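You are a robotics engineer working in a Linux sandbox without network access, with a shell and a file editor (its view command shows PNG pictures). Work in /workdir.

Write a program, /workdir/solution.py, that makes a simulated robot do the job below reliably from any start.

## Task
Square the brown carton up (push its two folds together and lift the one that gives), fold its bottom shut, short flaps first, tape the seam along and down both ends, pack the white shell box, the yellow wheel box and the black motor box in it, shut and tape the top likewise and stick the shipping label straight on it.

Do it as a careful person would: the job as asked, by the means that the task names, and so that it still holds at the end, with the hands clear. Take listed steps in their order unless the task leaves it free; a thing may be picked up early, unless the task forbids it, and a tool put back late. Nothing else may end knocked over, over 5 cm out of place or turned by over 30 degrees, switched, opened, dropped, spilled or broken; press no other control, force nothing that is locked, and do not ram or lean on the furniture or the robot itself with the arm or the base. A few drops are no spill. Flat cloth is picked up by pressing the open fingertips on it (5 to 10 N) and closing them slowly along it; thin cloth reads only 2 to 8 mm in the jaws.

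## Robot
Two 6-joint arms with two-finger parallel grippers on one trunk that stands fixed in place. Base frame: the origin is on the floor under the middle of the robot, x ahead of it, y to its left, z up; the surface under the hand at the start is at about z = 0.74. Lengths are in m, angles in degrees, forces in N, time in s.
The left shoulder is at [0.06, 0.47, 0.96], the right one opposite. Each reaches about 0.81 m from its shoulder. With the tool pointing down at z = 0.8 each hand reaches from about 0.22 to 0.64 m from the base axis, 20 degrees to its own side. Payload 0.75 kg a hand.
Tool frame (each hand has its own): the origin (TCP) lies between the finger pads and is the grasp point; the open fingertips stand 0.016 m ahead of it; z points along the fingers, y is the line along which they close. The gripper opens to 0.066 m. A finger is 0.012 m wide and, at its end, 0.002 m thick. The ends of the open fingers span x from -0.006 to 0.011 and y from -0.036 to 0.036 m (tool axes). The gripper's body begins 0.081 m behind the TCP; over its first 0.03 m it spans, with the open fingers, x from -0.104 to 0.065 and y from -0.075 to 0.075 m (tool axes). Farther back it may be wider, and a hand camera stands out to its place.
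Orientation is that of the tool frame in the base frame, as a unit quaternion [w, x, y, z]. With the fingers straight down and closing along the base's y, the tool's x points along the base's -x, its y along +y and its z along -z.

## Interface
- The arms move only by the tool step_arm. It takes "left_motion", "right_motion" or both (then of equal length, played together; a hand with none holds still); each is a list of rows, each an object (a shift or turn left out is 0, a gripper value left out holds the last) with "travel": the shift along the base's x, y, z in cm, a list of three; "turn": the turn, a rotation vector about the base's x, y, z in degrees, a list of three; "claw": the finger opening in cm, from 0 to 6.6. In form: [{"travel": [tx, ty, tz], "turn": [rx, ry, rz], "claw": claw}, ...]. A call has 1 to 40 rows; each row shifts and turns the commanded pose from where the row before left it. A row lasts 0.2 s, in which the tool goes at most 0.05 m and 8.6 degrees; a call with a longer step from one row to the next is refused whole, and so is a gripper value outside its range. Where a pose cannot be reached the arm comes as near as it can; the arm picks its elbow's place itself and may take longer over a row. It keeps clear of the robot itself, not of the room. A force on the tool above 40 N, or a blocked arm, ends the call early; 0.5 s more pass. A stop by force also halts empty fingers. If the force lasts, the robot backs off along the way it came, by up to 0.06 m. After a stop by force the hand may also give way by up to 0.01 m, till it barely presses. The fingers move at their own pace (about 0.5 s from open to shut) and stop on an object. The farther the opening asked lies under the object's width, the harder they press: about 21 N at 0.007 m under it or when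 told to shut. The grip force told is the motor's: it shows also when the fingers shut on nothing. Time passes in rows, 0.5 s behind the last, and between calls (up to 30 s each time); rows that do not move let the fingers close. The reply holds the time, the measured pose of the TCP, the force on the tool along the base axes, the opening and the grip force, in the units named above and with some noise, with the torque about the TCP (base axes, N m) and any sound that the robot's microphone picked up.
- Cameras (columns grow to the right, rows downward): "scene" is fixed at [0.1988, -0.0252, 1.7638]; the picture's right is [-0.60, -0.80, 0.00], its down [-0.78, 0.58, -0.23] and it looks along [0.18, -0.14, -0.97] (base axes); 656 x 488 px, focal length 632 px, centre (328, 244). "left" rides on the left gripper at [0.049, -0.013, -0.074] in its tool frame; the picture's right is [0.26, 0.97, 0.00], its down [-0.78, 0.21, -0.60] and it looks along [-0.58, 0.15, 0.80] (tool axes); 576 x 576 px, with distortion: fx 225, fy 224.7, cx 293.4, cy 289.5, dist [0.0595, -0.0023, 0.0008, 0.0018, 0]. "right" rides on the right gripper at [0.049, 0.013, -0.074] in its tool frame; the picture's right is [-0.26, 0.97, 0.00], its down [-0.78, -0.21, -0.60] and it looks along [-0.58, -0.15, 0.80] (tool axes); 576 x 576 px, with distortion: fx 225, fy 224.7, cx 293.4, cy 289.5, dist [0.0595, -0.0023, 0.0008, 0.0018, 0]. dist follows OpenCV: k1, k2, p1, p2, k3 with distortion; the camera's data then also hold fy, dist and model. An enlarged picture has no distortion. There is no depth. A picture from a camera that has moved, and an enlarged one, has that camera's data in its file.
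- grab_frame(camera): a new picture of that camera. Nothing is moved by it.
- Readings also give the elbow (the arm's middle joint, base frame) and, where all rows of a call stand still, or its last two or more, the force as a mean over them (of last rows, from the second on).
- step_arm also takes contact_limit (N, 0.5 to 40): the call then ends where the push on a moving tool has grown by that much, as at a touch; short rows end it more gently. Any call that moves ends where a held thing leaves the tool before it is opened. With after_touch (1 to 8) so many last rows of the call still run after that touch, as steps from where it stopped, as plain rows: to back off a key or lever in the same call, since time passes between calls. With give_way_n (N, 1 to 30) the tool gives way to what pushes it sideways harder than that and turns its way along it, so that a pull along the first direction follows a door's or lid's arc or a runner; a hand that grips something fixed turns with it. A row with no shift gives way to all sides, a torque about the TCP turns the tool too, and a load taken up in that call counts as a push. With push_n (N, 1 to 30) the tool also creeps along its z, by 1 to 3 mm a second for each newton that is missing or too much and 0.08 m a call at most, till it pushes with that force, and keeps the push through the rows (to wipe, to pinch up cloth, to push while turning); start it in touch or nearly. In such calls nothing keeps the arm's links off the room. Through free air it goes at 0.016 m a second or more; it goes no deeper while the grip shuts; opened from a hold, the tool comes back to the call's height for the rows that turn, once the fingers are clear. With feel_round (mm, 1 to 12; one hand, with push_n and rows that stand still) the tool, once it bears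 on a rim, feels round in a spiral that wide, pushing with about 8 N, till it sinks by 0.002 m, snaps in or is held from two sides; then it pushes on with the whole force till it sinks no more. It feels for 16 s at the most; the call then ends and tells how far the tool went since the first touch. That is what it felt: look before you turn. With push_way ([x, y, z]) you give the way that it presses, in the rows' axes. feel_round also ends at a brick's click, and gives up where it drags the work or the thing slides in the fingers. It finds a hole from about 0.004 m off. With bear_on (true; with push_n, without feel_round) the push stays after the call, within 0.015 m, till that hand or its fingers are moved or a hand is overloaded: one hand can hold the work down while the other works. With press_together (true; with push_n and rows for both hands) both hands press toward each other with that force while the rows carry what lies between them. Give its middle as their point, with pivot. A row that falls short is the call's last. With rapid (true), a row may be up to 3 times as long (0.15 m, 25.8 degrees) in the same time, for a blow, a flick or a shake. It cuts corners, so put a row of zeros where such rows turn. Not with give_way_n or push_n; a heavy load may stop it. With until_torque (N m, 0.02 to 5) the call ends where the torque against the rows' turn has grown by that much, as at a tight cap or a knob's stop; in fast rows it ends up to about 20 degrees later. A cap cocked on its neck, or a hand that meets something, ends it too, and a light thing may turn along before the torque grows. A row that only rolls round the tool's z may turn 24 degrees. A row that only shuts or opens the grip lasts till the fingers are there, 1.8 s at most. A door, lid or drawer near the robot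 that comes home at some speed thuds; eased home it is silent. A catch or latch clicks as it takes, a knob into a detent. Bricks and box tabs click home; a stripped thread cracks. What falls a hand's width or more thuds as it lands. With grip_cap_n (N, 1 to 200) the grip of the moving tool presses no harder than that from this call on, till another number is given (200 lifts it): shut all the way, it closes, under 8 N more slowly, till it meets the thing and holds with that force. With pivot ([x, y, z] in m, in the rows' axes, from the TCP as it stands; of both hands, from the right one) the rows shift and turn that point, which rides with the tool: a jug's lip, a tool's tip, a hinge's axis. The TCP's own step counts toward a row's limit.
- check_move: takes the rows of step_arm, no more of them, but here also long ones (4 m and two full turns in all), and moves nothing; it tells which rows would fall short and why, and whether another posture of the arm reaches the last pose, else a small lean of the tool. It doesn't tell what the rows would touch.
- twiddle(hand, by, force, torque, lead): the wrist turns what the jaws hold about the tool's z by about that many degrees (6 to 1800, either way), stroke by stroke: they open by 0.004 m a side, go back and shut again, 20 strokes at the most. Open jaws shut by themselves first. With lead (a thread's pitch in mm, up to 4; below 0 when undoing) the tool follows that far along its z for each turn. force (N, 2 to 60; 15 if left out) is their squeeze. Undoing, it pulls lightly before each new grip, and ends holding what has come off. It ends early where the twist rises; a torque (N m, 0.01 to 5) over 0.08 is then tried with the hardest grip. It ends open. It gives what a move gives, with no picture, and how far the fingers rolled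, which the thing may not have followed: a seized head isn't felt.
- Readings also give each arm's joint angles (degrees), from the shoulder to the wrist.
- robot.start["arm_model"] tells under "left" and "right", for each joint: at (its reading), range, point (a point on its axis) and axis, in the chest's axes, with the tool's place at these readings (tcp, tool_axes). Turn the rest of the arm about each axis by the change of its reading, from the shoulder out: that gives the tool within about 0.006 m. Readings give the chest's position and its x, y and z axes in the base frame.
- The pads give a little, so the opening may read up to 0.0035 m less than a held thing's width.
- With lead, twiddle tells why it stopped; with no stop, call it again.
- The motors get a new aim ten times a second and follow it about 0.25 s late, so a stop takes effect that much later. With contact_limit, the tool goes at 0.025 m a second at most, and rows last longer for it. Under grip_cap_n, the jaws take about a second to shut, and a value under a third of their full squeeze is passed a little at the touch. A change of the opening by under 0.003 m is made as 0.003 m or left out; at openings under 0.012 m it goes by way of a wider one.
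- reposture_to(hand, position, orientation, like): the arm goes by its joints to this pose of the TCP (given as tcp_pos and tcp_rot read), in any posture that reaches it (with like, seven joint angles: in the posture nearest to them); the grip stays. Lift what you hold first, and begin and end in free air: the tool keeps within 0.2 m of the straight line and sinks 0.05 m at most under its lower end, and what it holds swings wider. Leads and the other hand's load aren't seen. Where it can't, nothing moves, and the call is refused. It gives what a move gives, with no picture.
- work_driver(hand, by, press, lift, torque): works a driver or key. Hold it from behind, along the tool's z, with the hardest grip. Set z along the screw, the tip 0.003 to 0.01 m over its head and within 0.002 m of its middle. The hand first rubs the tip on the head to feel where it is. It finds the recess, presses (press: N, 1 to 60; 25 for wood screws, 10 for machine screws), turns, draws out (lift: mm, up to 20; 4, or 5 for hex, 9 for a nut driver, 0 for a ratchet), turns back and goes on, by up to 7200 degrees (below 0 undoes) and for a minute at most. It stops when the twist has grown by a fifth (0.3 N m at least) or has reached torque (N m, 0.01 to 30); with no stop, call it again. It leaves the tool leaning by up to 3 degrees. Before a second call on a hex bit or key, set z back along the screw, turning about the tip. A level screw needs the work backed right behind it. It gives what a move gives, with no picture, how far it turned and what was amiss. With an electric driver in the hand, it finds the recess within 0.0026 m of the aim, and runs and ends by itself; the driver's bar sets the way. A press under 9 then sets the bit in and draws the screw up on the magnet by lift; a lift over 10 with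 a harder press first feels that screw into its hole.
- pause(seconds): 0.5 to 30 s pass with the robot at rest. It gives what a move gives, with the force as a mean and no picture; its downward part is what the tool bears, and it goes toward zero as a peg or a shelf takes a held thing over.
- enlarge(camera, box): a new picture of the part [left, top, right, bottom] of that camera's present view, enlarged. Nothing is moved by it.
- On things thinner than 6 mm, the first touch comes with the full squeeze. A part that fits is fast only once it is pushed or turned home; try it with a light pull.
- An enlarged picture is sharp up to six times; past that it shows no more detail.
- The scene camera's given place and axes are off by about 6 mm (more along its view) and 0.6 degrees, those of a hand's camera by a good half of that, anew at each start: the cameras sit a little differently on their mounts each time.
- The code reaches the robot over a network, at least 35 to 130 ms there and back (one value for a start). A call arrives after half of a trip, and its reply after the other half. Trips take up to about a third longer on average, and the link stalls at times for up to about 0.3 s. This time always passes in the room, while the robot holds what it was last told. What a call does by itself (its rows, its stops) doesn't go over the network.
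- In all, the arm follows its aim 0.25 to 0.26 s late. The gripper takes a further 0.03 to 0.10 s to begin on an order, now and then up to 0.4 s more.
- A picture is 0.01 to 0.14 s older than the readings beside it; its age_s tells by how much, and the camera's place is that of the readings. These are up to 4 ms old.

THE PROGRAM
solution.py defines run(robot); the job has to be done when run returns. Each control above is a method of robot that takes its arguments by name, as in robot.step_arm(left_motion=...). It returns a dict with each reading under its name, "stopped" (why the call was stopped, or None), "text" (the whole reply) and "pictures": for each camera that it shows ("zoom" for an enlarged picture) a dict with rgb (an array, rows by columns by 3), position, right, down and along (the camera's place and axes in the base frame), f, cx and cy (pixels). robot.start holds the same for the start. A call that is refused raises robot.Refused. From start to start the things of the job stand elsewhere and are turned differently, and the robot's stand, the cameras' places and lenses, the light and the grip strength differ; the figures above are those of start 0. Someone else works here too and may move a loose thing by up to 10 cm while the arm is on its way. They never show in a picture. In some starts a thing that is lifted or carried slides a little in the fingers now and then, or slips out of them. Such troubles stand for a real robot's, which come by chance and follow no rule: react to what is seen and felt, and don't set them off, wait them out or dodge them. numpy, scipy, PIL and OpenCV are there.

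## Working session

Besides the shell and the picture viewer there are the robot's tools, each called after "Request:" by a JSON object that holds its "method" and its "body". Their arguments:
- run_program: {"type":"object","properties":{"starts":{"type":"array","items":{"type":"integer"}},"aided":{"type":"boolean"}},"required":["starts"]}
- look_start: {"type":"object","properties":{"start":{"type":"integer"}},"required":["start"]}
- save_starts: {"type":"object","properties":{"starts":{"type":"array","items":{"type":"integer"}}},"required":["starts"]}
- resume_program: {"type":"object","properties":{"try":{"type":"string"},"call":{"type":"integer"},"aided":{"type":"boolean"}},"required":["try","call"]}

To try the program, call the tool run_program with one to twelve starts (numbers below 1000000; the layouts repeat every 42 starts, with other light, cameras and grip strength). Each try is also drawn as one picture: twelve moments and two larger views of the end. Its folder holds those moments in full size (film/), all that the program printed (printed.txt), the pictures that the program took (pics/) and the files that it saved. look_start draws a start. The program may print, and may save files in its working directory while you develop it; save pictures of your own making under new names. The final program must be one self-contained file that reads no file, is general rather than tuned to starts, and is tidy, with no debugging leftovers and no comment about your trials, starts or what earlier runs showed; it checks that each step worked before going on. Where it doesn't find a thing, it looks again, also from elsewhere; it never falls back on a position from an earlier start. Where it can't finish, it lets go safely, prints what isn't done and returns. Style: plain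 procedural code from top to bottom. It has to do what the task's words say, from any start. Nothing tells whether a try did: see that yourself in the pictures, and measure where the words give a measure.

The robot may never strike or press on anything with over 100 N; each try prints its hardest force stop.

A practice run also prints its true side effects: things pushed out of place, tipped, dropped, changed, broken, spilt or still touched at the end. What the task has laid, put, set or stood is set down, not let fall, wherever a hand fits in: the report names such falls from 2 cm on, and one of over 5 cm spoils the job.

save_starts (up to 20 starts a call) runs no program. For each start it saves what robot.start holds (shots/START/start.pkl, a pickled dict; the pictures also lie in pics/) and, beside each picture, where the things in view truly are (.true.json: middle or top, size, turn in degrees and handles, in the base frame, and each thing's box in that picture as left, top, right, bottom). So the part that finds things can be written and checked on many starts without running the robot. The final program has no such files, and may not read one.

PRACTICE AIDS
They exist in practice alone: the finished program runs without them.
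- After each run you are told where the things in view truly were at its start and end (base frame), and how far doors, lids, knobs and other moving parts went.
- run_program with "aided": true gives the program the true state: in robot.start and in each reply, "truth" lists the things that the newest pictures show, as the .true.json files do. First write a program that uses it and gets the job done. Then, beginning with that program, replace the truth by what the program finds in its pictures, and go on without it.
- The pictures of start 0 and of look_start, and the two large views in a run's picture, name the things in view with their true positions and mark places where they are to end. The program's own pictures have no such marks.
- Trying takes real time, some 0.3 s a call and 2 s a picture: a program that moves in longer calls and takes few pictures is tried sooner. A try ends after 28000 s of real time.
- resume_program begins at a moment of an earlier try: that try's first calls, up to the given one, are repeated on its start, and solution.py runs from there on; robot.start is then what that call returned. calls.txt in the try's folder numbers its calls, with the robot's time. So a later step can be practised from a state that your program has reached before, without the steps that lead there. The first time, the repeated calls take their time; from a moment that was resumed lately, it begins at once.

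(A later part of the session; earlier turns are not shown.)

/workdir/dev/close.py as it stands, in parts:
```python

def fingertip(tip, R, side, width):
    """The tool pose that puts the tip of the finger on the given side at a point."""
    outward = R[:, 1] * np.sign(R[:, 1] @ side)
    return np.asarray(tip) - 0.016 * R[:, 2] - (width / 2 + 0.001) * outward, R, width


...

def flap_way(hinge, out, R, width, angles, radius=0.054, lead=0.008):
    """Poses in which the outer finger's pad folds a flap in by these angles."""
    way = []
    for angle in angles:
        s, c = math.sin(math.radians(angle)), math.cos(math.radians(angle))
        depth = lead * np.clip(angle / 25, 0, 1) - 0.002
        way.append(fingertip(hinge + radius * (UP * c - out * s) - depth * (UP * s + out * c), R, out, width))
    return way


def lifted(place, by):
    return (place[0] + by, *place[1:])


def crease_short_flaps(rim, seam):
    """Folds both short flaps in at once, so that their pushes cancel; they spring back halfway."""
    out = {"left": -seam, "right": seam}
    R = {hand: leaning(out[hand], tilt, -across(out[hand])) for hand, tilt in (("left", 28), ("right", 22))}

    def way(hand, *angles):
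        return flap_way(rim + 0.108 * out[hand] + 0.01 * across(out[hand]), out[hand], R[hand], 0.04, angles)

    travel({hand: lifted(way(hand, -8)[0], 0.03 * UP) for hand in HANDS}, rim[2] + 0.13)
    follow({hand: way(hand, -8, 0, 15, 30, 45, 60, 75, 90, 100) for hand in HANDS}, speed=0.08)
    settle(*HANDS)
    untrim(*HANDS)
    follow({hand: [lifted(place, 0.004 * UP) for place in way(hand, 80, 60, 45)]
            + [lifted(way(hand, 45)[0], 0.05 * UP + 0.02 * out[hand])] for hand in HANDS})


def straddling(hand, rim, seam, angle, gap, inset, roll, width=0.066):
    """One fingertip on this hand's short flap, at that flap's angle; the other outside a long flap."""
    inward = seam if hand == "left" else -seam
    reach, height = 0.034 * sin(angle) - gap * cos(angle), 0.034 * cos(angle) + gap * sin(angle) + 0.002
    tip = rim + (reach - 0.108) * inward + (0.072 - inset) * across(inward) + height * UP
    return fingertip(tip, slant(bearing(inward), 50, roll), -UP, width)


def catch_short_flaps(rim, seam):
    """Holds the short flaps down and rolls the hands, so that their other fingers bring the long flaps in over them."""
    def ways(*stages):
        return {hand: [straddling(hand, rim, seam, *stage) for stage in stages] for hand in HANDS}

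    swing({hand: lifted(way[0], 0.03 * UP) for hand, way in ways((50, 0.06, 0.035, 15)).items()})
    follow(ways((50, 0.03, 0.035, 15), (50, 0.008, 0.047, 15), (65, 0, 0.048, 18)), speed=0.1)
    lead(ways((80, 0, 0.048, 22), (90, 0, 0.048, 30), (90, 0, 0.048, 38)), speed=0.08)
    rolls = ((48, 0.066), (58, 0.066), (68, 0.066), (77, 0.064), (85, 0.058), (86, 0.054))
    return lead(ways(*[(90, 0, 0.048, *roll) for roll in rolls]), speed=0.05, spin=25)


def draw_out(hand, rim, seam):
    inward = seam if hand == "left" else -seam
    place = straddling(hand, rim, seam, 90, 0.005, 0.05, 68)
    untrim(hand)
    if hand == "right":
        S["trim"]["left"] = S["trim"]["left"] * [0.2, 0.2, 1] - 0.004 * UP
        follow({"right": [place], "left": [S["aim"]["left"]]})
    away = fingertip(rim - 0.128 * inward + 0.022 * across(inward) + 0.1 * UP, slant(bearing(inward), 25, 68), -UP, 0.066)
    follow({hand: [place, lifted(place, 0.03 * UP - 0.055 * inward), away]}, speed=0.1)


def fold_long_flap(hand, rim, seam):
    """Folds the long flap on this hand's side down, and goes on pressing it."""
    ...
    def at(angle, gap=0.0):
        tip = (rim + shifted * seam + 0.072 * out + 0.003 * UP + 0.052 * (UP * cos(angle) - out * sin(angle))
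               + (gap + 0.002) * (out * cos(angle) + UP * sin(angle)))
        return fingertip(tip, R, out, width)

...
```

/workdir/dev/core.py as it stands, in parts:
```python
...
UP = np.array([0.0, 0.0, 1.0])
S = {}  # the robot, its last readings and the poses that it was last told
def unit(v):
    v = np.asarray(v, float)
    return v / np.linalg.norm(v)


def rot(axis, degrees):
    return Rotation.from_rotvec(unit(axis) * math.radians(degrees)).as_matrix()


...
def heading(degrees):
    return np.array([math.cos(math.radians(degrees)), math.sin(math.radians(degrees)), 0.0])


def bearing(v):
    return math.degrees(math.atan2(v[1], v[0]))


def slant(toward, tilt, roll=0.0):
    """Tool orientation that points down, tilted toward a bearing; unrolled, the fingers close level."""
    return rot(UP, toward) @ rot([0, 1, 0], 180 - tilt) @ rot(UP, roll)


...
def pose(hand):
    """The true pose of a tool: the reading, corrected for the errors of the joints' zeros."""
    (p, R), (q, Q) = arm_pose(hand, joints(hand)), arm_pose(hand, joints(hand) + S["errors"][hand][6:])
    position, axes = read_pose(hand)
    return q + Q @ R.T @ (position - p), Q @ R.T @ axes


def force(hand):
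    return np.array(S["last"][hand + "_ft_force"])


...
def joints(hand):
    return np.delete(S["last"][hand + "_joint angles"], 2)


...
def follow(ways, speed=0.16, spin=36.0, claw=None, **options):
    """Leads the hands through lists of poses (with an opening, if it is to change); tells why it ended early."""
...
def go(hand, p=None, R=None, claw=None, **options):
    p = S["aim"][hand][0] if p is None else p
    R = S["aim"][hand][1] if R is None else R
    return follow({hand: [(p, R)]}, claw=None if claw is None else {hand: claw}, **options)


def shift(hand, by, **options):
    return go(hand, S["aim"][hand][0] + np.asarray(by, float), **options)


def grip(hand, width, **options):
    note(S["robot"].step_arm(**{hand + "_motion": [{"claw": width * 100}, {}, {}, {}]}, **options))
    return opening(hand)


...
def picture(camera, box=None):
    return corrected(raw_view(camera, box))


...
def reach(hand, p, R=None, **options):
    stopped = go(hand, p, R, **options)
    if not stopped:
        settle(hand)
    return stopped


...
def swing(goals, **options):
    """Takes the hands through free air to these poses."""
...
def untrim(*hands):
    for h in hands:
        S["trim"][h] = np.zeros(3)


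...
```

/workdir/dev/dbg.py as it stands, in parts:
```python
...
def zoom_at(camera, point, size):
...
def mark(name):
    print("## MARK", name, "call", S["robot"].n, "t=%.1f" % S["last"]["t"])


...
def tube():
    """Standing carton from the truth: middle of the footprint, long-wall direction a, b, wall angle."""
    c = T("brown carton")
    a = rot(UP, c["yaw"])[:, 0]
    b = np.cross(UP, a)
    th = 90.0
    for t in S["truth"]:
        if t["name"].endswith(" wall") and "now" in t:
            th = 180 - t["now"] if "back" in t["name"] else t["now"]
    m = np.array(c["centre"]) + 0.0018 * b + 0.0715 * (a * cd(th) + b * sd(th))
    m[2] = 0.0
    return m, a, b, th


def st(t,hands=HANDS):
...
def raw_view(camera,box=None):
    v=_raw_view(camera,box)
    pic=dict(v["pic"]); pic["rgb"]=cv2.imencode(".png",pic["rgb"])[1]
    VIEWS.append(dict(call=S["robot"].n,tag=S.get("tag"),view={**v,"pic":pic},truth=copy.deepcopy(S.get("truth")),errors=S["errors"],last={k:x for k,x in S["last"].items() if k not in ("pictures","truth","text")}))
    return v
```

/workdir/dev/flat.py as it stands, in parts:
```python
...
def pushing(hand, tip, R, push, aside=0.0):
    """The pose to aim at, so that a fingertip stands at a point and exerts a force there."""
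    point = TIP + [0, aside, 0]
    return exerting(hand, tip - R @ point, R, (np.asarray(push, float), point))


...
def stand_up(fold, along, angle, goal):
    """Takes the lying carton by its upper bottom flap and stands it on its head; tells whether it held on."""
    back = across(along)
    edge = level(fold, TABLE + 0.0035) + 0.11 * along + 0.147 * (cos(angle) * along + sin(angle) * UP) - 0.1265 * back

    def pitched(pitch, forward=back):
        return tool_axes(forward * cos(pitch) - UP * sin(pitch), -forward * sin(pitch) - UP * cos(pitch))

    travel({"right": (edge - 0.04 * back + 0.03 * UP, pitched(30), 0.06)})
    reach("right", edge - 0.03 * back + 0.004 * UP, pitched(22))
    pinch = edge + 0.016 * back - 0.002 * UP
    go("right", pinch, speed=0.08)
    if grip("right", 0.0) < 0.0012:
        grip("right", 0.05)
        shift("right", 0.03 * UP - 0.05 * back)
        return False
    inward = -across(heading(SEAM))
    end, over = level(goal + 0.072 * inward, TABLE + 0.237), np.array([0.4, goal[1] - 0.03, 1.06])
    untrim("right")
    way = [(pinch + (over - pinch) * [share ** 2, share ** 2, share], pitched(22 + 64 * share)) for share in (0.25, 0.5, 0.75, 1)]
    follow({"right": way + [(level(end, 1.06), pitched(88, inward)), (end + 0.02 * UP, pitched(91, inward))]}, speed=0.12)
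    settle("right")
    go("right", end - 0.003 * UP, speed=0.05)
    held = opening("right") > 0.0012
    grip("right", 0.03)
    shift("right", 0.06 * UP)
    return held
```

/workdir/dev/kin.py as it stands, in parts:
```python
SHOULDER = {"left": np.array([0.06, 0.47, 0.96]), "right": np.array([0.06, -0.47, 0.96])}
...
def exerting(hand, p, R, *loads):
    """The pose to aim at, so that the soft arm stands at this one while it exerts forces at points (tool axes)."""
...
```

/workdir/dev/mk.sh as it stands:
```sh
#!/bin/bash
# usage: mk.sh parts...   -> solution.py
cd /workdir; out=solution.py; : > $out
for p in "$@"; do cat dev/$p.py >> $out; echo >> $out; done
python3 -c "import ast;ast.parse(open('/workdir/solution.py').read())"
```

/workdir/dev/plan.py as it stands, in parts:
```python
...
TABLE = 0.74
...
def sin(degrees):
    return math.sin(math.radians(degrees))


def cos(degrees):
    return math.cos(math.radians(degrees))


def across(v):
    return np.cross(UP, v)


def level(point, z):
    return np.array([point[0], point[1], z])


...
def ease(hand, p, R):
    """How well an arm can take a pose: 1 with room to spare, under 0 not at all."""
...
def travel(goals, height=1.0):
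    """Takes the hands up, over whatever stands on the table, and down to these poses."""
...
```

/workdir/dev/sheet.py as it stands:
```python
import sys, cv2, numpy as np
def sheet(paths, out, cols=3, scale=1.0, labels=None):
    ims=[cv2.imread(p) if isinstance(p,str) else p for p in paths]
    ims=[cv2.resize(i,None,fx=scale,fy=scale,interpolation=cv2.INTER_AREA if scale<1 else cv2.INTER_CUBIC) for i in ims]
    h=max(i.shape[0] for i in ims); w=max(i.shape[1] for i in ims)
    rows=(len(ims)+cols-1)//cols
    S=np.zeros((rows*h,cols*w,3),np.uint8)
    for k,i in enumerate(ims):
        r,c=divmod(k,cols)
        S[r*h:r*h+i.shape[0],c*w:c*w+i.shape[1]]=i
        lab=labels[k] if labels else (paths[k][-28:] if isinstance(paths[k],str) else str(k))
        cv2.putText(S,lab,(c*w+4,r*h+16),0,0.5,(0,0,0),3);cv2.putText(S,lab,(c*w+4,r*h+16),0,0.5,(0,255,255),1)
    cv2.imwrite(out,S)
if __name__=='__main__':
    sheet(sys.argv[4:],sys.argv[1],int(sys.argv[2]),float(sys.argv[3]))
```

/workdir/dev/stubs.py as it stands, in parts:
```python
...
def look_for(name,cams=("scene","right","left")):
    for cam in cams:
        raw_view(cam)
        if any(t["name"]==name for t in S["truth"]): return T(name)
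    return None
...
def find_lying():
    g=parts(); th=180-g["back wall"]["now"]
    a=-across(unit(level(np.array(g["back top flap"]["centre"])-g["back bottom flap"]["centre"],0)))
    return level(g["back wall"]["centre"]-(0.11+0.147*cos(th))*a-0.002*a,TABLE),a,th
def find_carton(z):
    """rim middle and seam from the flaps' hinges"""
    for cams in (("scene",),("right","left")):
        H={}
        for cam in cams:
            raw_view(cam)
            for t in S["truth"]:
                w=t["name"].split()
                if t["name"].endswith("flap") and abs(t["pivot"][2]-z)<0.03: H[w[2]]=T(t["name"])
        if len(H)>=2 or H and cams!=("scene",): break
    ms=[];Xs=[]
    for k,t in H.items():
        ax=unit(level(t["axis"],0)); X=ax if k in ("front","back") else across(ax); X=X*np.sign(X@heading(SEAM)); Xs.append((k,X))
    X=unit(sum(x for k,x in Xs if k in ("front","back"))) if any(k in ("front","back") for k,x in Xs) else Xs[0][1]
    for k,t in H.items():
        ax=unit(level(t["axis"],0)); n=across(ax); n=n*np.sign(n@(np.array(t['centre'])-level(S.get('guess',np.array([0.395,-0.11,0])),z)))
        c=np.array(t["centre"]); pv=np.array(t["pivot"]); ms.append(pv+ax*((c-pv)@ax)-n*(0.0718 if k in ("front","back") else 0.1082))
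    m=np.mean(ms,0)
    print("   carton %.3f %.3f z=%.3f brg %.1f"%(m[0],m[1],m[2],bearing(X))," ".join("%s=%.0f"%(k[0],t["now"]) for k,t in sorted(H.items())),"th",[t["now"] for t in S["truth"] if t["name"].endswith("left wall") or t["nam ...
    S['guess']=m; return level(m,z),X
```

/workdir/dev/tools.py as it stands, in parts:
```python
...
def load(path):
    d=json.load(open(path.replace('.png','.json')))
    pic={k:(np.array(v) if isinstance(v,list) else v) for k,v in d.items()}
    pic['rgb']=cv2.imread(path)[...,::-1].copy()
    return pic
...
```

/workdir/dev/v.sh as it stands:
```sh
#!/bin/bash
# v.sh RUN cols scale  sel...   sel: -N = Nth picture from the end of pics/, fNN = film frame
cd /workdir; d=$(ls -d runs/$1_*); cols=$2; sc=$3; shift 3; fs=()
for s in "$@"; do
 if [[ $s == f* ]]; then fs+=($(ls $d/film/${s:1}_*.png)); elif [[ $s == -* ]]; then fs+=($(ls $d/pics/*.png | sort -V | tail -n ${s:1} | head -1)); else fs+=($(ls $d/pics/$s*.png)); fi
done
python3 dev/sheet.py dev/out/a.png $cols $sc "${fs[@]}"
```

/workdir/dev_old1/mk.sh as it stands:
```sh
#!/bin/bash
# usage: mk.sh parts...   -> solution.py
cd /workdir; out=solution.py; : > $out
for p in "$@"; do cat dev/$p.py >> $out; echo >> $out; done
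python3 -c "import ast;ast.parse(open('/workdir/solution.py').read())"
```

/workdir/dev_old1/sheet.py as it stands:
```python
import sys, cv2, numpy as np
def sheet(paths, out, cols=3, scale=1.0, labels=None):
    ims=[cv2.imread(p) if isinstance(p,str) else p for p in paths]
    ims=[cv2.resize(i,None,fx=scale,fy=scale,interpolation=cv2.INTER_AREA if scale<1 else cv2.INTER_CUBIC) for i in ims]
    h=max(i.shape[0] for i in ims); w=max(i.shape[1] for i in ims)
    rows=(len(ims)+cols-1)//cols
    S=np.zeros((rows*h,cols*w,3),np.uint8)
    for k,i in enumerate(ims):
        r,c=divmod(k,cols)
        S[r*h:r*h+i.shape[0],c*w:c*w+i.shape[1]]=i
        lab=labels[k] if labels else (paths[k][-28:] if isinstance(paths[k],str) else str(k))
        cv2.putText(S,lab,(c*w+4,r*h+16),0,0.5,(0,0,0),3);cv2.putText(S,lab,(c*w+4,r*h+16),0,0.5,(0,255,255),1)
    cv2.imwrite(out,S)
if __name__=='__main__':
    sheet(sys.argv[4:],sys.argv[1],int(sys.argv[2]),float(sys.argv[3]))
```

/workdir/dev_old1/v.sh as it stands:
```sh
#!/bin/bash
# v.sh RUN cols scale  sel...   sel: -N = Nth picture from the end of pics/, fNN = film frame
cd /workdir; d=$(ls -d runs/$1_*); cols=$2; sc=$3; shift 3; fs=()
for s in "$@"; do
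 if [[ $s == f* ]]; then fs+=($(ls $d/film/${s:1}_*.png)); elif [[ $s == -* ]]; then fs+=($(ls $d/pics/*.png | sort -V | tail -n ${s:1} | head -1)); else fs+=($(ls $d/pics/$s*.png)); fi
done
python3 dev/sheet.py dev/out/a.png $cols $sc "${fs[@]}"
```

```bash
cd /workdir; cat > dev/t.py <<'EOF'
from tools import *
V=pickle.load(open('/workdir/runs/071_start2/views.pkl','rb'))
T={t["name"]:t for t in V[-1]["truth"]}
c=T["brown carton"]; X=heading(c["yaw"]); Y=np.cross(UP,X); m=np.array(c["centre"])+0.0768*Y; m[2]=0; L=np.column_stack([X,Y,UP])
for n,t in T.items():
    if "carton" in n: print(n[13:], *[((np.array(t[k])-m)@L*1000).round(1) for k in ("centre","pivot","top") if k in t], ((np.array(t["handles"][0])-m)@L*1000).round(1) if "handles" in t else "", t.get("now"), {k:v for k,v in t.items() if k not in ("name","centre","pivot","handles","now","axis","moves","shut_open","box")})
EOF
cd dev; python3 t.py
```

```text
 [  0.  -76.8 866. ]  None {'size': [0.22, 0.101, 0.004], 'yaw': 138.0, 'tilt': 90, 'foot_top_z': [0.816, 0.917]}
inside [ -0.2  -0.3 911. ]  None {'top': [0.4, -0.103, 0.911], 'size': [0.208, 0.138], 'yaw': 138.0}
right bottom flap [112.4   0.2 951. ] [112.4   0.2 913. ] [112.5 -23.9 981. ] 0.0 {}
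back bottom flap [  2.7  83.1 955. ] [  2.4  77.4 917. ] [ 37.6  87.6 984. ] -8.8 {}
right wall [112.4   0.2 866. ] [109.9 -74.8 866. ]  88.9 {}
back wall [  2.4  77.4 866. ] [112.1  75.2 866. ]  91.1 {}
left bottom flap [-110.7   -0.2  951. ] [-110.7   -0.2  913. ] [-110.1   24.6  981. ] -0.0 {}
front bottom flap [ -0.7 -76.1 955. ] [  0.  -76.8 917. ] [-36.1 -75.6 985. ] 1.3 {}
left wall [-110.7   -0.2  866. ] [-107.4   75.4  866. ]  88.9 {}
right top flap [112.4   0.2 782. ] [112.4   0.2 820. ] [112.4   0.2 752. ] 0.0 {}
back top flap [  2.4  77.4 778. ] [  2.4  77.4 816. ] [  2.4  77.4 748. ] -0.7 {}
left top flap [-110.7   -0.2  782. ] [-110.7   -0.2  820. ] [-110.7   -0.2  752. ] -0.0 {}
front top flap [  0.1 -75.4 778. ] [  0.  -76.8 816. ] [ -0.6 -74.6 748. ] 1.8 {}
```

```bash
cd /workdir
python3 - <<'EOF'
s=open('/workdir/dev/close.py').read()
s=s.replace("rim + 0.108 * out[hand] + 0.01 * across(out[hand]), out[hand], R[hand], 0.04, angles)","rim + LENGTH * out[hand] + 0.01 * across(out[hand]) - 0.004 * UP, out[hand], R[hand], 0.04, angles)")
s=s.replace("radius=0.054, lead=0.008","radius=0.058, lead=0.006")
s=s.replace("lifted(way(hand, -8)[0], 0.03 * UP)","lifted(way(hand, -14)[0], 0.035 * UP)").replace("way(hand, -8, 0,","way(hand, -14, 0,")
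s=s.replace('''    reach, height = 0.034 * sin(angle) - gap * cos(angle), 0.034 * cos(angle) + gap * sin(angle) + 0.002
    tip = rim + (reach - 0.108) * inward + (0.072 - inset) * across(inward) + height * UP''','''    reach, height = 0.038 * sin(angle) - gap * cos(angle), 0.038 * cos(angle) + gap * sin(angle)
    tip = rim + (reach - LENGTH) * inward + aside * across(inward) + height * UP''').replace("angle, gap, inset, roll","angle, gap, aside, roll")
s=s.replace("0.035, 15","0.037, 15").replace("0.047, 15","0.025, 15").replace("0.048,","0.024,").replace("90, 0.005, 0.05, 68","90, 0.007, 0.022, 68")
s=s.replace("shifted * seam + 0.072 * out + 0.003 * UP + 0.052 *","shifted * seam + WIDTH * out + 0.002 * UP + 0.056 *")
s=s.replace("\n\ndef fingertip","\n\nLENGTH, WIDTH = 0.1118, 0.0768  # from the carton's middle to its end walls and to its side walls\n\n\ndef fingertip")
open('/workdir/dev/close.py','w').write(s)
s=open('/workdir/dev/stubs.py').read()
s=s.replace("(0.0718 if k in (\"front\",\"back\") else 0.1082)","(0.0768 if k in (\"front\",\"back\") else 0.1118)")
s=s.replace("(0.11+0.147*cos(th))*a-0.002*a","(0.11+0.15*cos(th))*a-0.002*a")
open('/workdir/dev/stubs.py','w').write(s)
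s=open('/workdir/dev/dbg.py').read()
s=s.replace("0.0718","0.075").replace("0.0715 *","0.075 *")
open('/workdir/dev/dbg.py','w').write(s)
s=open('/workdir/dev/flat.py').read()
s=s.replace("level(fold, TABLE + 0.0035) + 0.11 * along + 0.147 * (","level(fold, TABLE + 0.005) + 0.112 * along + 0.15 * (").replace("goal + 0.072 * inward","goal + WIDTH * inward")
open('/workdir/dev/flat.py','w').write(s)
EOF
cat > dev/x.py <<'EOF'
RESUME=110
def body():
    rim,X=find_carton(0.917)
    crease_short_flaps(rim,X); rim,X=find_carton(0.917); mark("creased")
    print(catch_short_flaps(rim,X)); st("caught"); print(S["trim"]); find_carton(0.917); mark("caught")
    for h in ("right","left"):
        draw_out(h,rim,X); rim,X=find_carton(0.917); print(fold_long_flap(h,rim,X)); st("folded"); find_carton(0.917)
    untrim("right"); shift("right",0.07*UP-0.04*across(X)); find_carton(0.917); mark("shut")
EOF
bash dev/mk.sh core kin plan close cal boxes flat dbg stubs x
```

```text
(no output)
```

Request:
{"method": "resume_program", "body": {"try": "070_start2", "call": 110, "aided": true}}

```text
start 2: the program ran to its end; ended at 293 s after 50 calls; force stops 0; side effects: parcel back bottom is still touched; parcel front bottom is still touched; sold shell is still touched; sold wheels is still touched; sold motor is still touched; picture: runs/072_start2/film.png
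truly, at the start (base frame, m): brown carton middle [0.361, -0.221, 0.742], turned -95.0 degrees; white shell box middle [0.459, -0.053, 0.774], turned -176.0 degrees; brown carton inside top [0.317, -0.217, 0.818], turned -95.0 degrees; yellow wheel box middle [0.319, -0.005, 0.755], turned -122.0 degrees; black motor box middle [0.43, 0.104, 0.758], turned 174.0 degrees; shipping label middle [0.535, 0.117, 0.815], turned -91.0 degrees; brown carton back top flap middle [0.435, -0.379, 0.751], turned to 0.0 degrees (shut 90.0, open 0.0); brown carton back wall middle [0.347, -0.37, 0.751], turned to 178.0 degrees (shut 90.0, open 0.0); brown carton back bottom flap middle [0.259, -0.362, 0.751], turned to 0.0 degrees (shut 90.0, open 0.0); brown carton front top flap middle [0.45, -0.23, 0.742], turned to 0.0 degrees (shut 90.0, open 0.0); brown carton left top flap middle [0.449, -0.194, 0.748], turned to 0.0 degrees (shut 90.0, open 0.0); red tape gun middle [0.439, -0.599, 0.769], turned 7.0 degrees; brown carton left wall middle [0.365, -0.186, 0.748], turned to 2.0 degrees (shut 90.0, open 0.0); brown carton left bottom flap middle [0.28, -0.178, 0.748], turned to 0.0 degrees (shut 90.0, open 0.0); label feeder middle [0.573, 0.116, 0.777], turned -91.0 degrees; brown carton front bottom flap middle [0.273, -0.213, 0.742], turned to 0.0 degrees (shut 90.0, open 0.0)
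truly, at the end (base frame, m): brown carton middle [0.446, -0.02, 0.866], turned 142.0 degrees; white shell box middle [0.064, 0.262, 0.867], turned 1.0 degrees; brown carton inside top [0.399, -0.08, 0.911], turned 142.0 degrees; yellow wheel box middle [0.106, 0.173, 0.848], turned 1.0 degrees; black motor box middle [-0.03, 0.162, 0.851], turned -3.0 degrees; shipping label middle [0.535, 0.117, 0.815], turned -91.0 degrees; brown carton right bottom flap middle [0.344, -0.036, 0.913], turned to 90.0 degrees (shut 90.0, open 0.0); brown carton front bottom flap middle [0.423, -0.05, 0.918], turned to 88.4 degrees (shut 90.0, open 0.0); brown carton back bottom flap middle [0.379, -0.114, 0.917], turned to 90.3 degrees (shut 90.0, open 0.0); brown carton right wall middle [0.313, -0.013, 0.866], turned to 91.9 degrees (shut 90.0, open 0.0); brown carton back wall middle [0.356, -0.144, 0.866], turned to 88.1 degrees (shut 90.0, open 0.0); brown carton left bottom flap middle [0.458, -0.128, 0.913], turned to 90.0 degrees (shut 90.0, open 0.0); brown carton left wall middle [0.489, -0.151, 0.866], turned to 91.9 degrees (shut 90.0, open 0.0); brown carton back top flap middle [0.357, -0.143, 0.778], turned to 1.5 degrees (shut 90.0, open 0.0); label feeder middle [0.573, 0.116, 0.777], turned -91.0 degrees; carton leaflet middle [0.709, -0.191, 0.873], turned -75.0 degrees
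truly, parts that move: brown carton back top flap turns from 90 (shut) to 0 (open) degrees: 0 at the start, -3.8 to 1.5 on the way, 1.5 at the end; brown carton back wall turns from 90 (shut) to 0 (open) degrees: 178 at the start, 88 to 178 on the way, 88.1 at the end; brown carton back bottom flap turns from 90 (shut) to 0 (open) degrees: 0 at the start, -8.8 to 90.3 on the way, 90.3 at the end; brown carton front top flap turns from 90 (shut) to 0 (open) degrees: 0 at the start, 0 to 11.9 on the way, 2.5 at the end; brown carton left top flap turns from 90 (shut) to 0 (open) degrees: 0 at the start, 0 to 0 on the way, -0 at the end; brown carton left wall turns from 90 (shut) to 0 (open) degrees: 2 at the start, 2 to 92 on the way, 91.9 at the end; brown carton left bottom flap turns from 90 (shut) to 0 (open) degrees: 0 at the start, 0 to 106.2 on the way, 90 at the end; brown carton front bottom flap turns from 90 (shut) to 0 (open) degrees: 0 at the start, 0 to 88.7 on the way, 88.4 at the end
restored 071 call 110
   carton 0.394 -0.103 z=0.915 brg -42.2 b=-9 f=1 l=-0 r=0 th [88.9] spread 0.0040
   carton 0.389 -0.099 z=0.915 brg -42.2 b=-9 f=1 l=55 r=59 th [89.7] spread 0.0040
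## MARK creased call 119 t=244.7
None
caught    l e=[-7 -7  1] F=[ 4 -2  5] r e=[-1  2  1] F=[-12  -6   0] | c=0.438,-0.028,0.868 y=141 t=90 lw=92 lb=94 rb=90 fb=58 bb=42
{'left': array([-0.007, -0.003, -0.008]), 'right': array([ 0.003, -0.   , -0.005])}
   carton 0.391 -0.088 z=0.917 brg -38.9 b=42 f=58 l=94 r=90 th [91.6] spread 0.0070
## MARK caught call 132 t=261.9
   carton 0.394 -0.085 z=0.915 brg -38.1 b=20 f=60 l=87 r=94 th [91.1] spread 0.0040
None
folded    l e=[ 0  0 -5] F=[-2  3  3] r e=[ 4  3 13] F=[-8 -8 19] | c=0.446,-0.017,0.865 y=142 t=90 lw=91 lb=89 rb=97 fb=61 bb=77
   carton 0.400 -0.078 z=0.914 brg -37.7 b=77 f=61 l=89 r=97 th [90.8, 90.8] spread 0.0050
   carton 0.399 -0.078 z=0.915 brg -37.7 b=90 f=34 l=90 r=90 th [92.0, 92.0] spread 0.0058
None
folded    l e=[ 2 -6  5] F=[-3  4 22] r e=[6 4 2] F=[-4 -4 13] | c=0.444,-0.016,0.866 y=142 t=90 lw=92 lb=90 rb=90 fb=88 bb=90
   carton 0.399 -0.078 z=0.915 brg -37.7 b=90 f=89 l=90 r=90 th [91.9, 91.9] spread 0.0061
   carton 0.396 -0.082 z=0.915 brg -37.7 b=90 f=88 l=90 r=90 th [91.9, 91.9] spread 0.0058
## MARK shut call 160 t=293.2
## END call 160
```

```bash
cd /workdir; cut -c1-200 runs/055_start31/printed.txt; cut -c1-170 runs/057_start31/printed.txt | head -14; cut -c1-170 runs/061_start31/printed.txt; bash dev/v.sh 055 3 0.8 -3 -2 -1
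```

```text
restored 054 call 146
grip      roller [ 0.531 -0.425  0.769] h@tool [-47  -9 -10] pry 8.3 piv 0.2 e [ 0 -1 -3] F [ 1  1 11] o=0.0235 33 [  8  18 135   5  25 172]
## MARK gripped call 156 t=223.9
light     roller [ 0.531 -0.425  0.769] h@tool [-47  -9  -9] pry 8.1 piv 0.1 e [ 0 -1 -3] F [0 1 7] o=0.0237 14 [  8  18 135   5  25 173]
up 15     roller [ 0.533 -0.4    0.761] h@tool [-40  -4 -22] pry 0.9 piv 16.9 e [ 0 -1 -4] F [ 0  0 -8] o=0.0229 11 [  8   9 133   4  37 174]
up 30     roller [ 0.535 -0.396  0.761] h@tool [-30  -3 -33] pry -0.4 piv 32.7 e [-1 -2 -5] F [ 1 -1 -7] o=0.0227 9 [  9   5 126   4  48 174]
up 42     roller [ 0.537 -0.391  0.76 ] h@tool [-19  -2 -39] pry -1.5 piv 44.9 e [-1 -2 -5] F [-1 -1 -6] o=0.0225 10 [  9   5 119   4  55 174]
up 50     roller [ 0.553 -0.39   0.777] h@tool [-17  -3 -39] pry -0.3 piv 46.1 e [-1 -3 -4] F [-6 -2 -5] o=0.0221 12 [  9   6 113   4  60 175]
up 60     roller [ 0.579 -0.383  0.796] h@tool [-18  -2 -39] pry -0.6 piv 45.9 e [-1 -4 -5] F [-5 -2 -5] o=0.0221 12 [ 10   9 104   4  66 175]
free      roller [ 0.58  -0.381  0.842] h@tool [-17  -2 -39] pry -0.7 piv 46.1 e [ 0 -2 -6] F [ 1 -1 -8] o=0.0221 13 [ 10   6  98   4  75 175]
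firm      roller [ 0.579 -0.38   0.844] h@tool [-17  -2 -39] pry -0.6 piv 46.3 e [ 0 -1 -4] F [ 1  0 -8] o=0.0218 32 [ 10   6  98   4  75 175]
## MARK hanging call 165 t=233.8
yawed     roller [ 0.3   -0.431  0.95 ] h@tool [-17   3 -40] pry -0.8 piv 46.7 e [-1  0  0] F [-3  0 -6] o=0.0218 33 [ 6  7 77  4 95 -9]
near     roll [165 -46  10] est [169 -48   8] phi 19 pry -0.7 piv 46.2 F [-7 -6 -8] Ty 0.04 o=21.8 m=0.385,-0.108 -37
ready    roll [142  -1 -38] est [141  -1 -37] phi 41 pry -0.8 piv 46.3 F [-10  -8  -6] Ty -0.23 o=21.8 m=0.385,-0.108 -37
## MARK ready call 172 t=247.4
## END call 175
restored 056 call 173
123,-50  roll [124   1 -55] est [119   2 -46] phi 41 pry -3.5 piv 46.1 F [14  7 -4] Ty -0.90 o=22.1 m=0.385,-0.108 -37
  !! call 177 heard: rip
123,-20  roll [124   1 -27] est [117   1 -18] phi 41 pry -3.9 piv 46.1 F [ 5  0 -8] Ty -0.77 o=22.1 m=0.385,-0.108 -37
  !! call 178 heard: rip
123,0    roll [123   2  -4] est [117   1   5] phi 41 pry -3.5 piv 46.4 F [ 3 -2 -8] Ty -0.83 o=22.1 m=0.385,-0.108 -37
121,12   roll [113   1  11] est [107   2  22] phi 41 pry -4.1 piv 45.9 F [ 2  3 -6] Ty -0.21 o=22.1 m=0.385,-0.108 -37
113,20   roll [110   0  12] est [102   1  23] phi 37 pry -4.5 piv 45.9 F [11  9 -2] Ty 0.01 o=22.1 m=0.385,-0.108 -37
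104,22   roll [111   3  14] est [103   3  20] phi 23 pry -3.5 piv 46.2 F [ 9  8 -1] Ty 0.07 o=22.1 m=0.385,-0.108 -37
102,18   roll [108   0  13] est [102   2  17] phi 8 pry -2.7 piv 45.7 F [6 8 0] Ty 0.16 o=21.8 m=0.385,-0.108 -37
  !! call 183 heard: rip
100,14   roll [105  -4  13] est [108  -4  13] phi -1 pry 0.1 piv 46.4 F [4 6 9] Ty 0.32 o=21.8 m=0.385,-0.108 -37
## MARK over call 183 t=258.6
  !! call 184 heard: rip
restored 060 call 194
l on      l e=[ 6 -7 38] F=[ 12 -11  19] r e=[ 5  0 12] F=[ 0 -5  3] | c=0.340,-0.165,0.866 y=-37 t=90 lw=90 lb=90 rb=90 fb=90 bb=90
l on     roll [-92  -2  13] est [-97   0  12] phi -25 pry -1.8 piv 45.7 lean -0.9 steer -0.1 F [ 3 -4  3] m=0.385,-0.107 -37
-104,14  roll [-102   -3   13] est [-106    0   12] phi -32 pry -1.7 piv 45.3 lean -1.6 steer -0.3 F [ 5 -6 -2] m=0.385,-0.107 -37
-112,13  roll [-122    0    5] est [-121    0    6] phi -32 pry -0.1 piv 46.1 lean -0.6 steer -0.7 F [ 4 -7 -6] m=0.385,-0.106 -37
-119,8   roll [-124    0    3] est [-124    1    4] phi -38 pry -0.2 piv 45.8 lean -0.8 steer -0.3 F [ 6 -7 -6] m=0.385,-0.106 -37
-122,2   roll [-129    0   -3] est [-128    1   -3] phi -38 pry -0.1 piv 45.8 lean -0.8 steer -0.2 F [ 1  1 -3] m=0.385,-0.106 -37
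-123,-8  roll [-127    2  -18] est [-120    3   -9] phi -57 pry 2.8 piv 45.6 lean -0.2 steer 0.5 F [-8  6 -4] m=0.385,-0.106 -37
-123,-8  roll [-126    1  -16] est [-117    3   -6] phi -57 pry 3.5 piv 45.6 lean -0.3 steer 0.7 F [ 2 -5 -5] m=0.385,-0.106 -37
  !! call 203 heard: rip
-123,-10 roll [-125   -1  -16] est [-116    2   -5] phi -57 pry 3.9 piv 45.2 lean -0.8 steer 0.9 F [-4  1 -2] m=0.385,-0.106 -37
-123,-25 roll [-127   -3  -33] est [-114    2  -18] phi -56 pry 5.7 piv 44.7 lean -1.2 steer 1.1 F [-4  0  0] m=0.385,-0.106 -37
-123,-45 roll [-126   -4  -54] est [-113    4  -37] phi -56 pry 5.7 piv 43.6 lean -2.0 steer 1.0 F [-5  0 -2] m=0.385,-0.106 -37
## MARK down call 205 t=283.4
-135,-60 roll [-148   -3  -73] est [-135    4  -58] phi -54 pry 5.6 piv 43.9 lean -1.3 steer 0.2 F [ 6 -7 -4] m=0.385,-0.106 -37
-138,-80 roll [-151   -5  -96] est [-137    1  -80] phi -54 pry 5.6 piv 44.1 lean -1.7 steer -0.0 F [ 2 -2 -2] m=0.385,-0.106 -37
-140,-80 roll [-153   -7  -97] est [-137    1  -85] phi -40 pry 5.1 piv 43.6 lean -2.4 steer 0.1 F [-5  8 -5] m=0.385,-0.106 -37
-140,-80 roll [-171   -5  -93] est [-153    2  -86] phi -23 pry 5.4 piv 44.1 lean -1.1 steer 0.4 F [-10   7  -3] m=0.385,-0.106 -37
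-140,-80 roll [-196   -4  -70] est [-174    6  -70] phi -5 pry 6.1 piv 43.5 lean 0.3 steer 0.4 F [-14   5   5] m=0.386,-0.105 -37
## MARK tipped call 212 t=290.4
  !! call 214 heard: snap
-100,100 roll [-119 -123  103] est [-101 -122  101] phi 6 pry 4.9 piv 45.9 lean 0.1 steer 0.2 F [-2  6 -1] m=0.386,-0.105 -37
end       l e=[1 0 2] F=[-2  5  1] r e=[-1  0 -6] F=[ 2  4 -2] | c=0.341,-0.155,0.866 y=-37 t=90 lw=90 lb=90 rb=90 fb=90 bb=90
## END call 221
```

View /workdir/dev/out/a.png

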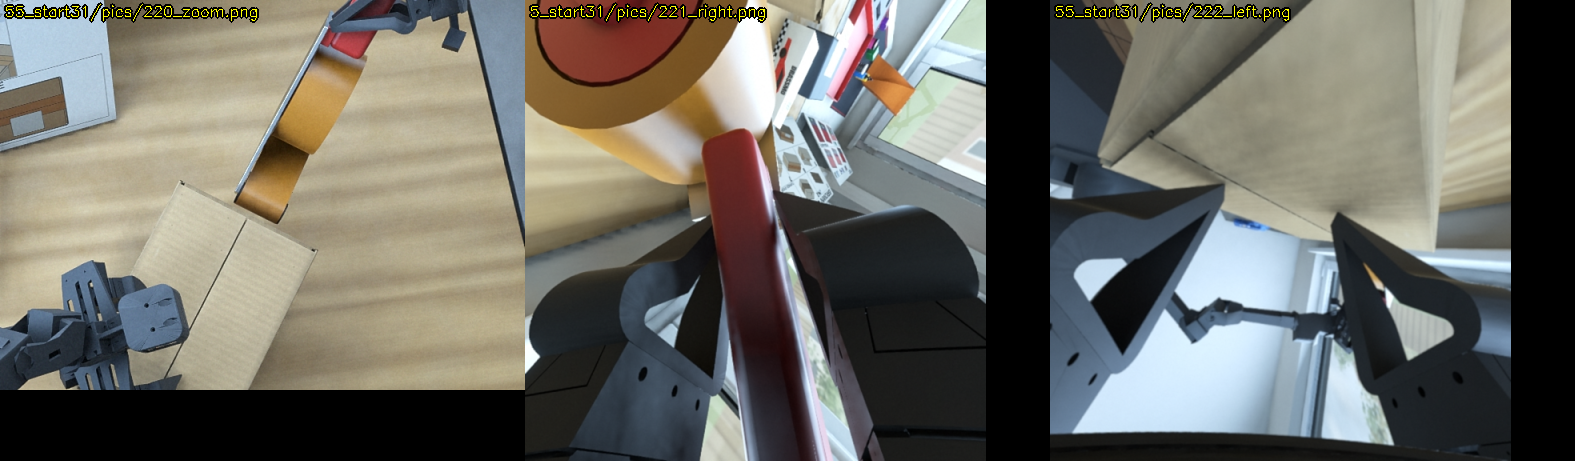

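```bash
cd /workdir; cat > dev/tape.py <<'EOF'


ROLLER = np.array([0.2354, -0.033, 0.0])  # from the handle's middle, in the gun's axes: along, left and up as it lies
GUN_WEIGHT = 4.5 * UP, np.array([0.115, 0.015, 0.0])
GUN_TURNING = np.array([0.42, -0.42, 1.08])


def gun_hold(handle, along):
    """Where the right hand grips the lying gun, turned a little where its wrist would be at its end."""
    p = level(handle + 0.048 * along, TABLE + 0.023)
    toward = max(bearing(along), bearing(p - SHOULDER["right"]) + 9)
    return p, slant(toward + 180, 0)


def gun_arc(p, R, angles):
    """Poses in which the handle is raised while the head stays on the table."""
    return [(p + 0.195 * (sin(angle) * UP + (1 - cos(angle)) * R[:, 0]), R) for angle in angles]


def take_gun(handle, along):
    """Lifts the gun with a light grip, so that it swings down in the jaws till its butt bears on the hand."""
    p, R = gun_hold(handle, along)
    reach("right", p + 0.05 * UP, R)
    go("right", p, speed=0.08)
    if abs(grip("right", 0.0, grip_cap_n=12) - 0.0235) > 0.005:
        grip("right", 0.05, grip_cap_n=200)
        shift("right", 0.1 * UP)
        return False
    way = gun_arc(p, R, (15, 30, 42, 50, 60))
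    follow({"right": way + [lifted(way[-1], 0.04 * UP)]}, speed=0.08)
    return grip("right", 0.0, grip_cap_n=200) > 0.018


def return_gun(handle, along):
    p, R = gun_hold(handle, along)
    way = gun_arc(p + 0.002 * UP, R, (60, 50, 42, 30, 15, 0))
    untrim("right")
    swing({"right": (GUN_TURNING, rot(UP, 180) @ R)})
    swing({"right": (GUN_TURNING, R)})
    follow({"right": [lifted(way[0], 0.04 * UP), way[0], way[1]]}, speed=0.1)
    grip("right", 0.0, grip_cap_n=12)
    follow({"right": way[2:]}, speed=0.06)
    grip("right", 0.045, grip_cap_n=200)
    shift("right", 0.1 * UP)


def roller_place(rim, seam):
    """Where the gun's roller is: along the seam, beside it and above it."""
    p, R = pose("right")
    handle, axes = S["gun"]
    return (p + R @ (handle + axes @ ROLLER) - rim) @ np.column_stack([seam, across(seam), UP])


def rolling(rim, seam, x, height, pitch, push=(0, 0), aside=0.0):
    """The pose to aim at, so that the roller stands at a place and pushes along the seam and upward."""
    handle, axes = S["gun"]
    side, roller = across(seam), handle + axes @ ROLLER
    head = -sin(pitch) * seam - cos(pitch) * UP
    R = np.column_stack([head, np.cross(head, side), -side]) @ axes.T
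    return exerting("right", rim + x * seam + aside * side + height * UP - R @ roller, R,
                    (GUN_WEIGHT[0], handle + axes @ GUN_WEIGHT[1]), (push[0] * seam + push[1] * UP, roller))


def lay_tape(rim, seam):
    """Rolls a strip up the far wall, along the seam and down the near wall, while the left hand holds the flaps."""
    side = across(seam)

    def roll(*stages):
        stopped = follow({"right": [rolling(rim, seam, *stage) for stage in stages]}, speed=0.06)
        gl("%.0f,%.0f" % (1000 * stages[-1][0], 1000 * stages[-1][1]))
        return stopped

    def steer():
        see_gun()
        S["trim"]["right"] = S["trim"]["right"] - 0.7 * side * roller_place(rim, seam)[1]

    swing({"right": rolling(rim, seam, 0.17, 0.0, 20, aside=-0.05)})
    see_gun()
    untrim("right")
    go("right", *rolling(rim, seam, 0.145, -0.05, 42))
    steer()
    roll((0.128, -0.05, 42), (0.125, -0.05, 42, (-3, 0)), (0.125, -0.05, 42, (-6, 0)))
    roll((0.125, 0, 42, (-6, 0)))
    roll((0.123, 0.012, 42, (-5, 0)), (0.115, 0.02, 38, (-3, 0)), (0.106, 0.022, 25), (0.104, 0.018, 10), (0.102, 0.014, 0, (0, -12)))
    for x in (0.09, 0.07, 0.045):
        steer()
        roll((x, 0.014, -10, (0, -12)))
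    untrim("left")
    follow({"left": [lifted(S["aim"]["left"], 0.025 * UP), lifted(S["aim"]["left"], 0.04 * UP + 0.07 * side + 0.02 * seam)]})
    for x, pitch in ((0.01, -12), (-0.03, -12), (-0.07, -12), (-0.097, -25)):
        steer()
        roll((x, 0.014, pitch, (0, -12)))
    R = slant(bearing(seam) - 52, 44)
    tip = rim + 0.015 * seam + 0.054 * side + 0.002 * UP
    follow({"left": [(*pushing("left", tip + 0.03 * UP + 0.04 * side, R, 0 * UP), 0.004),
                     pushing("left", tip + 0.02 * UP, R, 0 * UP), pushing("left", tip, R, 0 * UP), pushing("left", tip, R, -13 * UP)]})
    steer()
    roll((-0.106, 0.014, -32, (0, -8)), (-0.114, 0.013, -35, (0, -7)))
    for x, height in ((-0.121, 0.008), (-0.124, 0.002), (-0.126, -0.004), (-0.128, -0.01)):
        steer()
        if roller_place(rim, seam)[2] < -0.002:
            break
        roll((x, height, -40, (0, -4)))
    roll((-0.125, -0.006, -62, (1.5, 0)))
    S["trim"]["right"] = S["trim"]["right"] - 0.8 * UP * (roller_place(rim, seam)[2] + 0.004)
    roll((-0.125, -0.006, -62, (4, 0)), (-0.125, -0.008, -62, (6, 0)))
    for height in (-0.025, -0.05):
        S["trim"]["right"] = S["trim"]["right"] - 0.7 * side * (roller_place(rim, seam)[1] - 0.003)
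        roll((-0.125, height, -62, (6, 0)))
    mark("down")
    see_gun()
    untrim("right")
    roll((-0.14, -0.055, -55), (-0.16, -0.05, -30), (-0.18, -0.03, -20))
    roll((-0.18, 0.07, -20))
    roll((-0.1, 0.1, 0, (0, 0), -0.12))
    untrim("left")
    follow({"left": [pushing("left", tip + 0.06 * UP + 0.03 * side, R, 0 * UP)]})
EOF
cat > dev/gundbg.py <<'EOF'
def find_gun():
    t=look_for("red tape gun",("right","scene"))
    return np.array(t["handles"][0]),heading(t["yaw"])
def gun_truth():
    """handle and axes u, v, w in the tool's frame from the truth (assumes v along the closing direction)"""
    t=T("red tape gun"); p,R=pose("right")
    c=np.array(t["centre"]); h=np.array(t["handles"][0])
    d=unit(c-h); w=unit(np.cross(d,-R[:,1]))
    u=rot(w,-10.7)@d; v=np.cross(w,u)
    return R.T@(h-p), R.T@np.column_stack([u,v,w])
def gun_listed(cams=("right","scene","left")):
    for cam in cams:
        raw_view(cam)
        if any(t["name"]=="red tape gun" for t in S["truth"]): return True
def see_gun():
    S["tag"]="gun"
    if gun_listed(): S["gun"]=gun_truth()
    else: print("gun not seen")
    S["tag"]=None
def gl(tag):
    if not any(t["name"]=="red tape gun" for t in S["truth"]): print(tag,"gun not listed"); return
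    rim,X=S["frame"]; p,R=pose("right"); h,G=gun_truth(); u=G[:,0]; L=np.column_stack([X,across(X),UP]); c=T("brown carton")
    print("%-8s"%tag,"roll",((p+R@(h+G@ROLLER)-rim)@L*1000).round().astype(int),"est",(roller_place(rim,X)*1000).round().astype(int),"pry %.1f piv %.1f"%(math.degrees(math.asin(u[1])),math.degrees(math.asin(u[2]))),
      "F",(force("right")@L).round().astype(int),"ease %.1f"%ease("right",p,R))
EOF
cat > dev/x.py <<'EOF'
RESUME=160
def body():
    rim,X=find_carton(0.917); S["frame"]=rim,X
    g=S["things"]["gun"]["centre"]; u=heading(7); h=g-0.094*u-0.018*across(u)
    p,R=gun_hold(h,u); travel({"right":(p+0.12*UP,R,0.05)},1.05); h,u=find_gun(); S["gun_home"]=h,u; print(joints("right"))
    print(take_gun(h,u)); see_gun(); print(S["gun"]); mark("gun")
    go("right",GUN_TURNING); swing({"right":(GUN_TURNING,rot(UP,180)@R)})
    lay_tape(rim,X); mark("taped"); find_carton(0.917)
    return_gun(h,u); print(find_gun()); mark("returned")
    swing({"left":(rim-0.2*X+0.04*across(X)+0.04*UP,slant(bearing(X)-15,50),0.066),"right":(rim+0.14*X-0.13*across(X)+0.05*UP,slant(bearing(X)+130,45),0.066)}); picture("left"); picture("right"); zoom_at("scene",rim,0.35)
EOF
bash dev/mk.sh core kin plan close cal boxes flat tape dbg gundbg stubs x
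```

```text
(no output)
```

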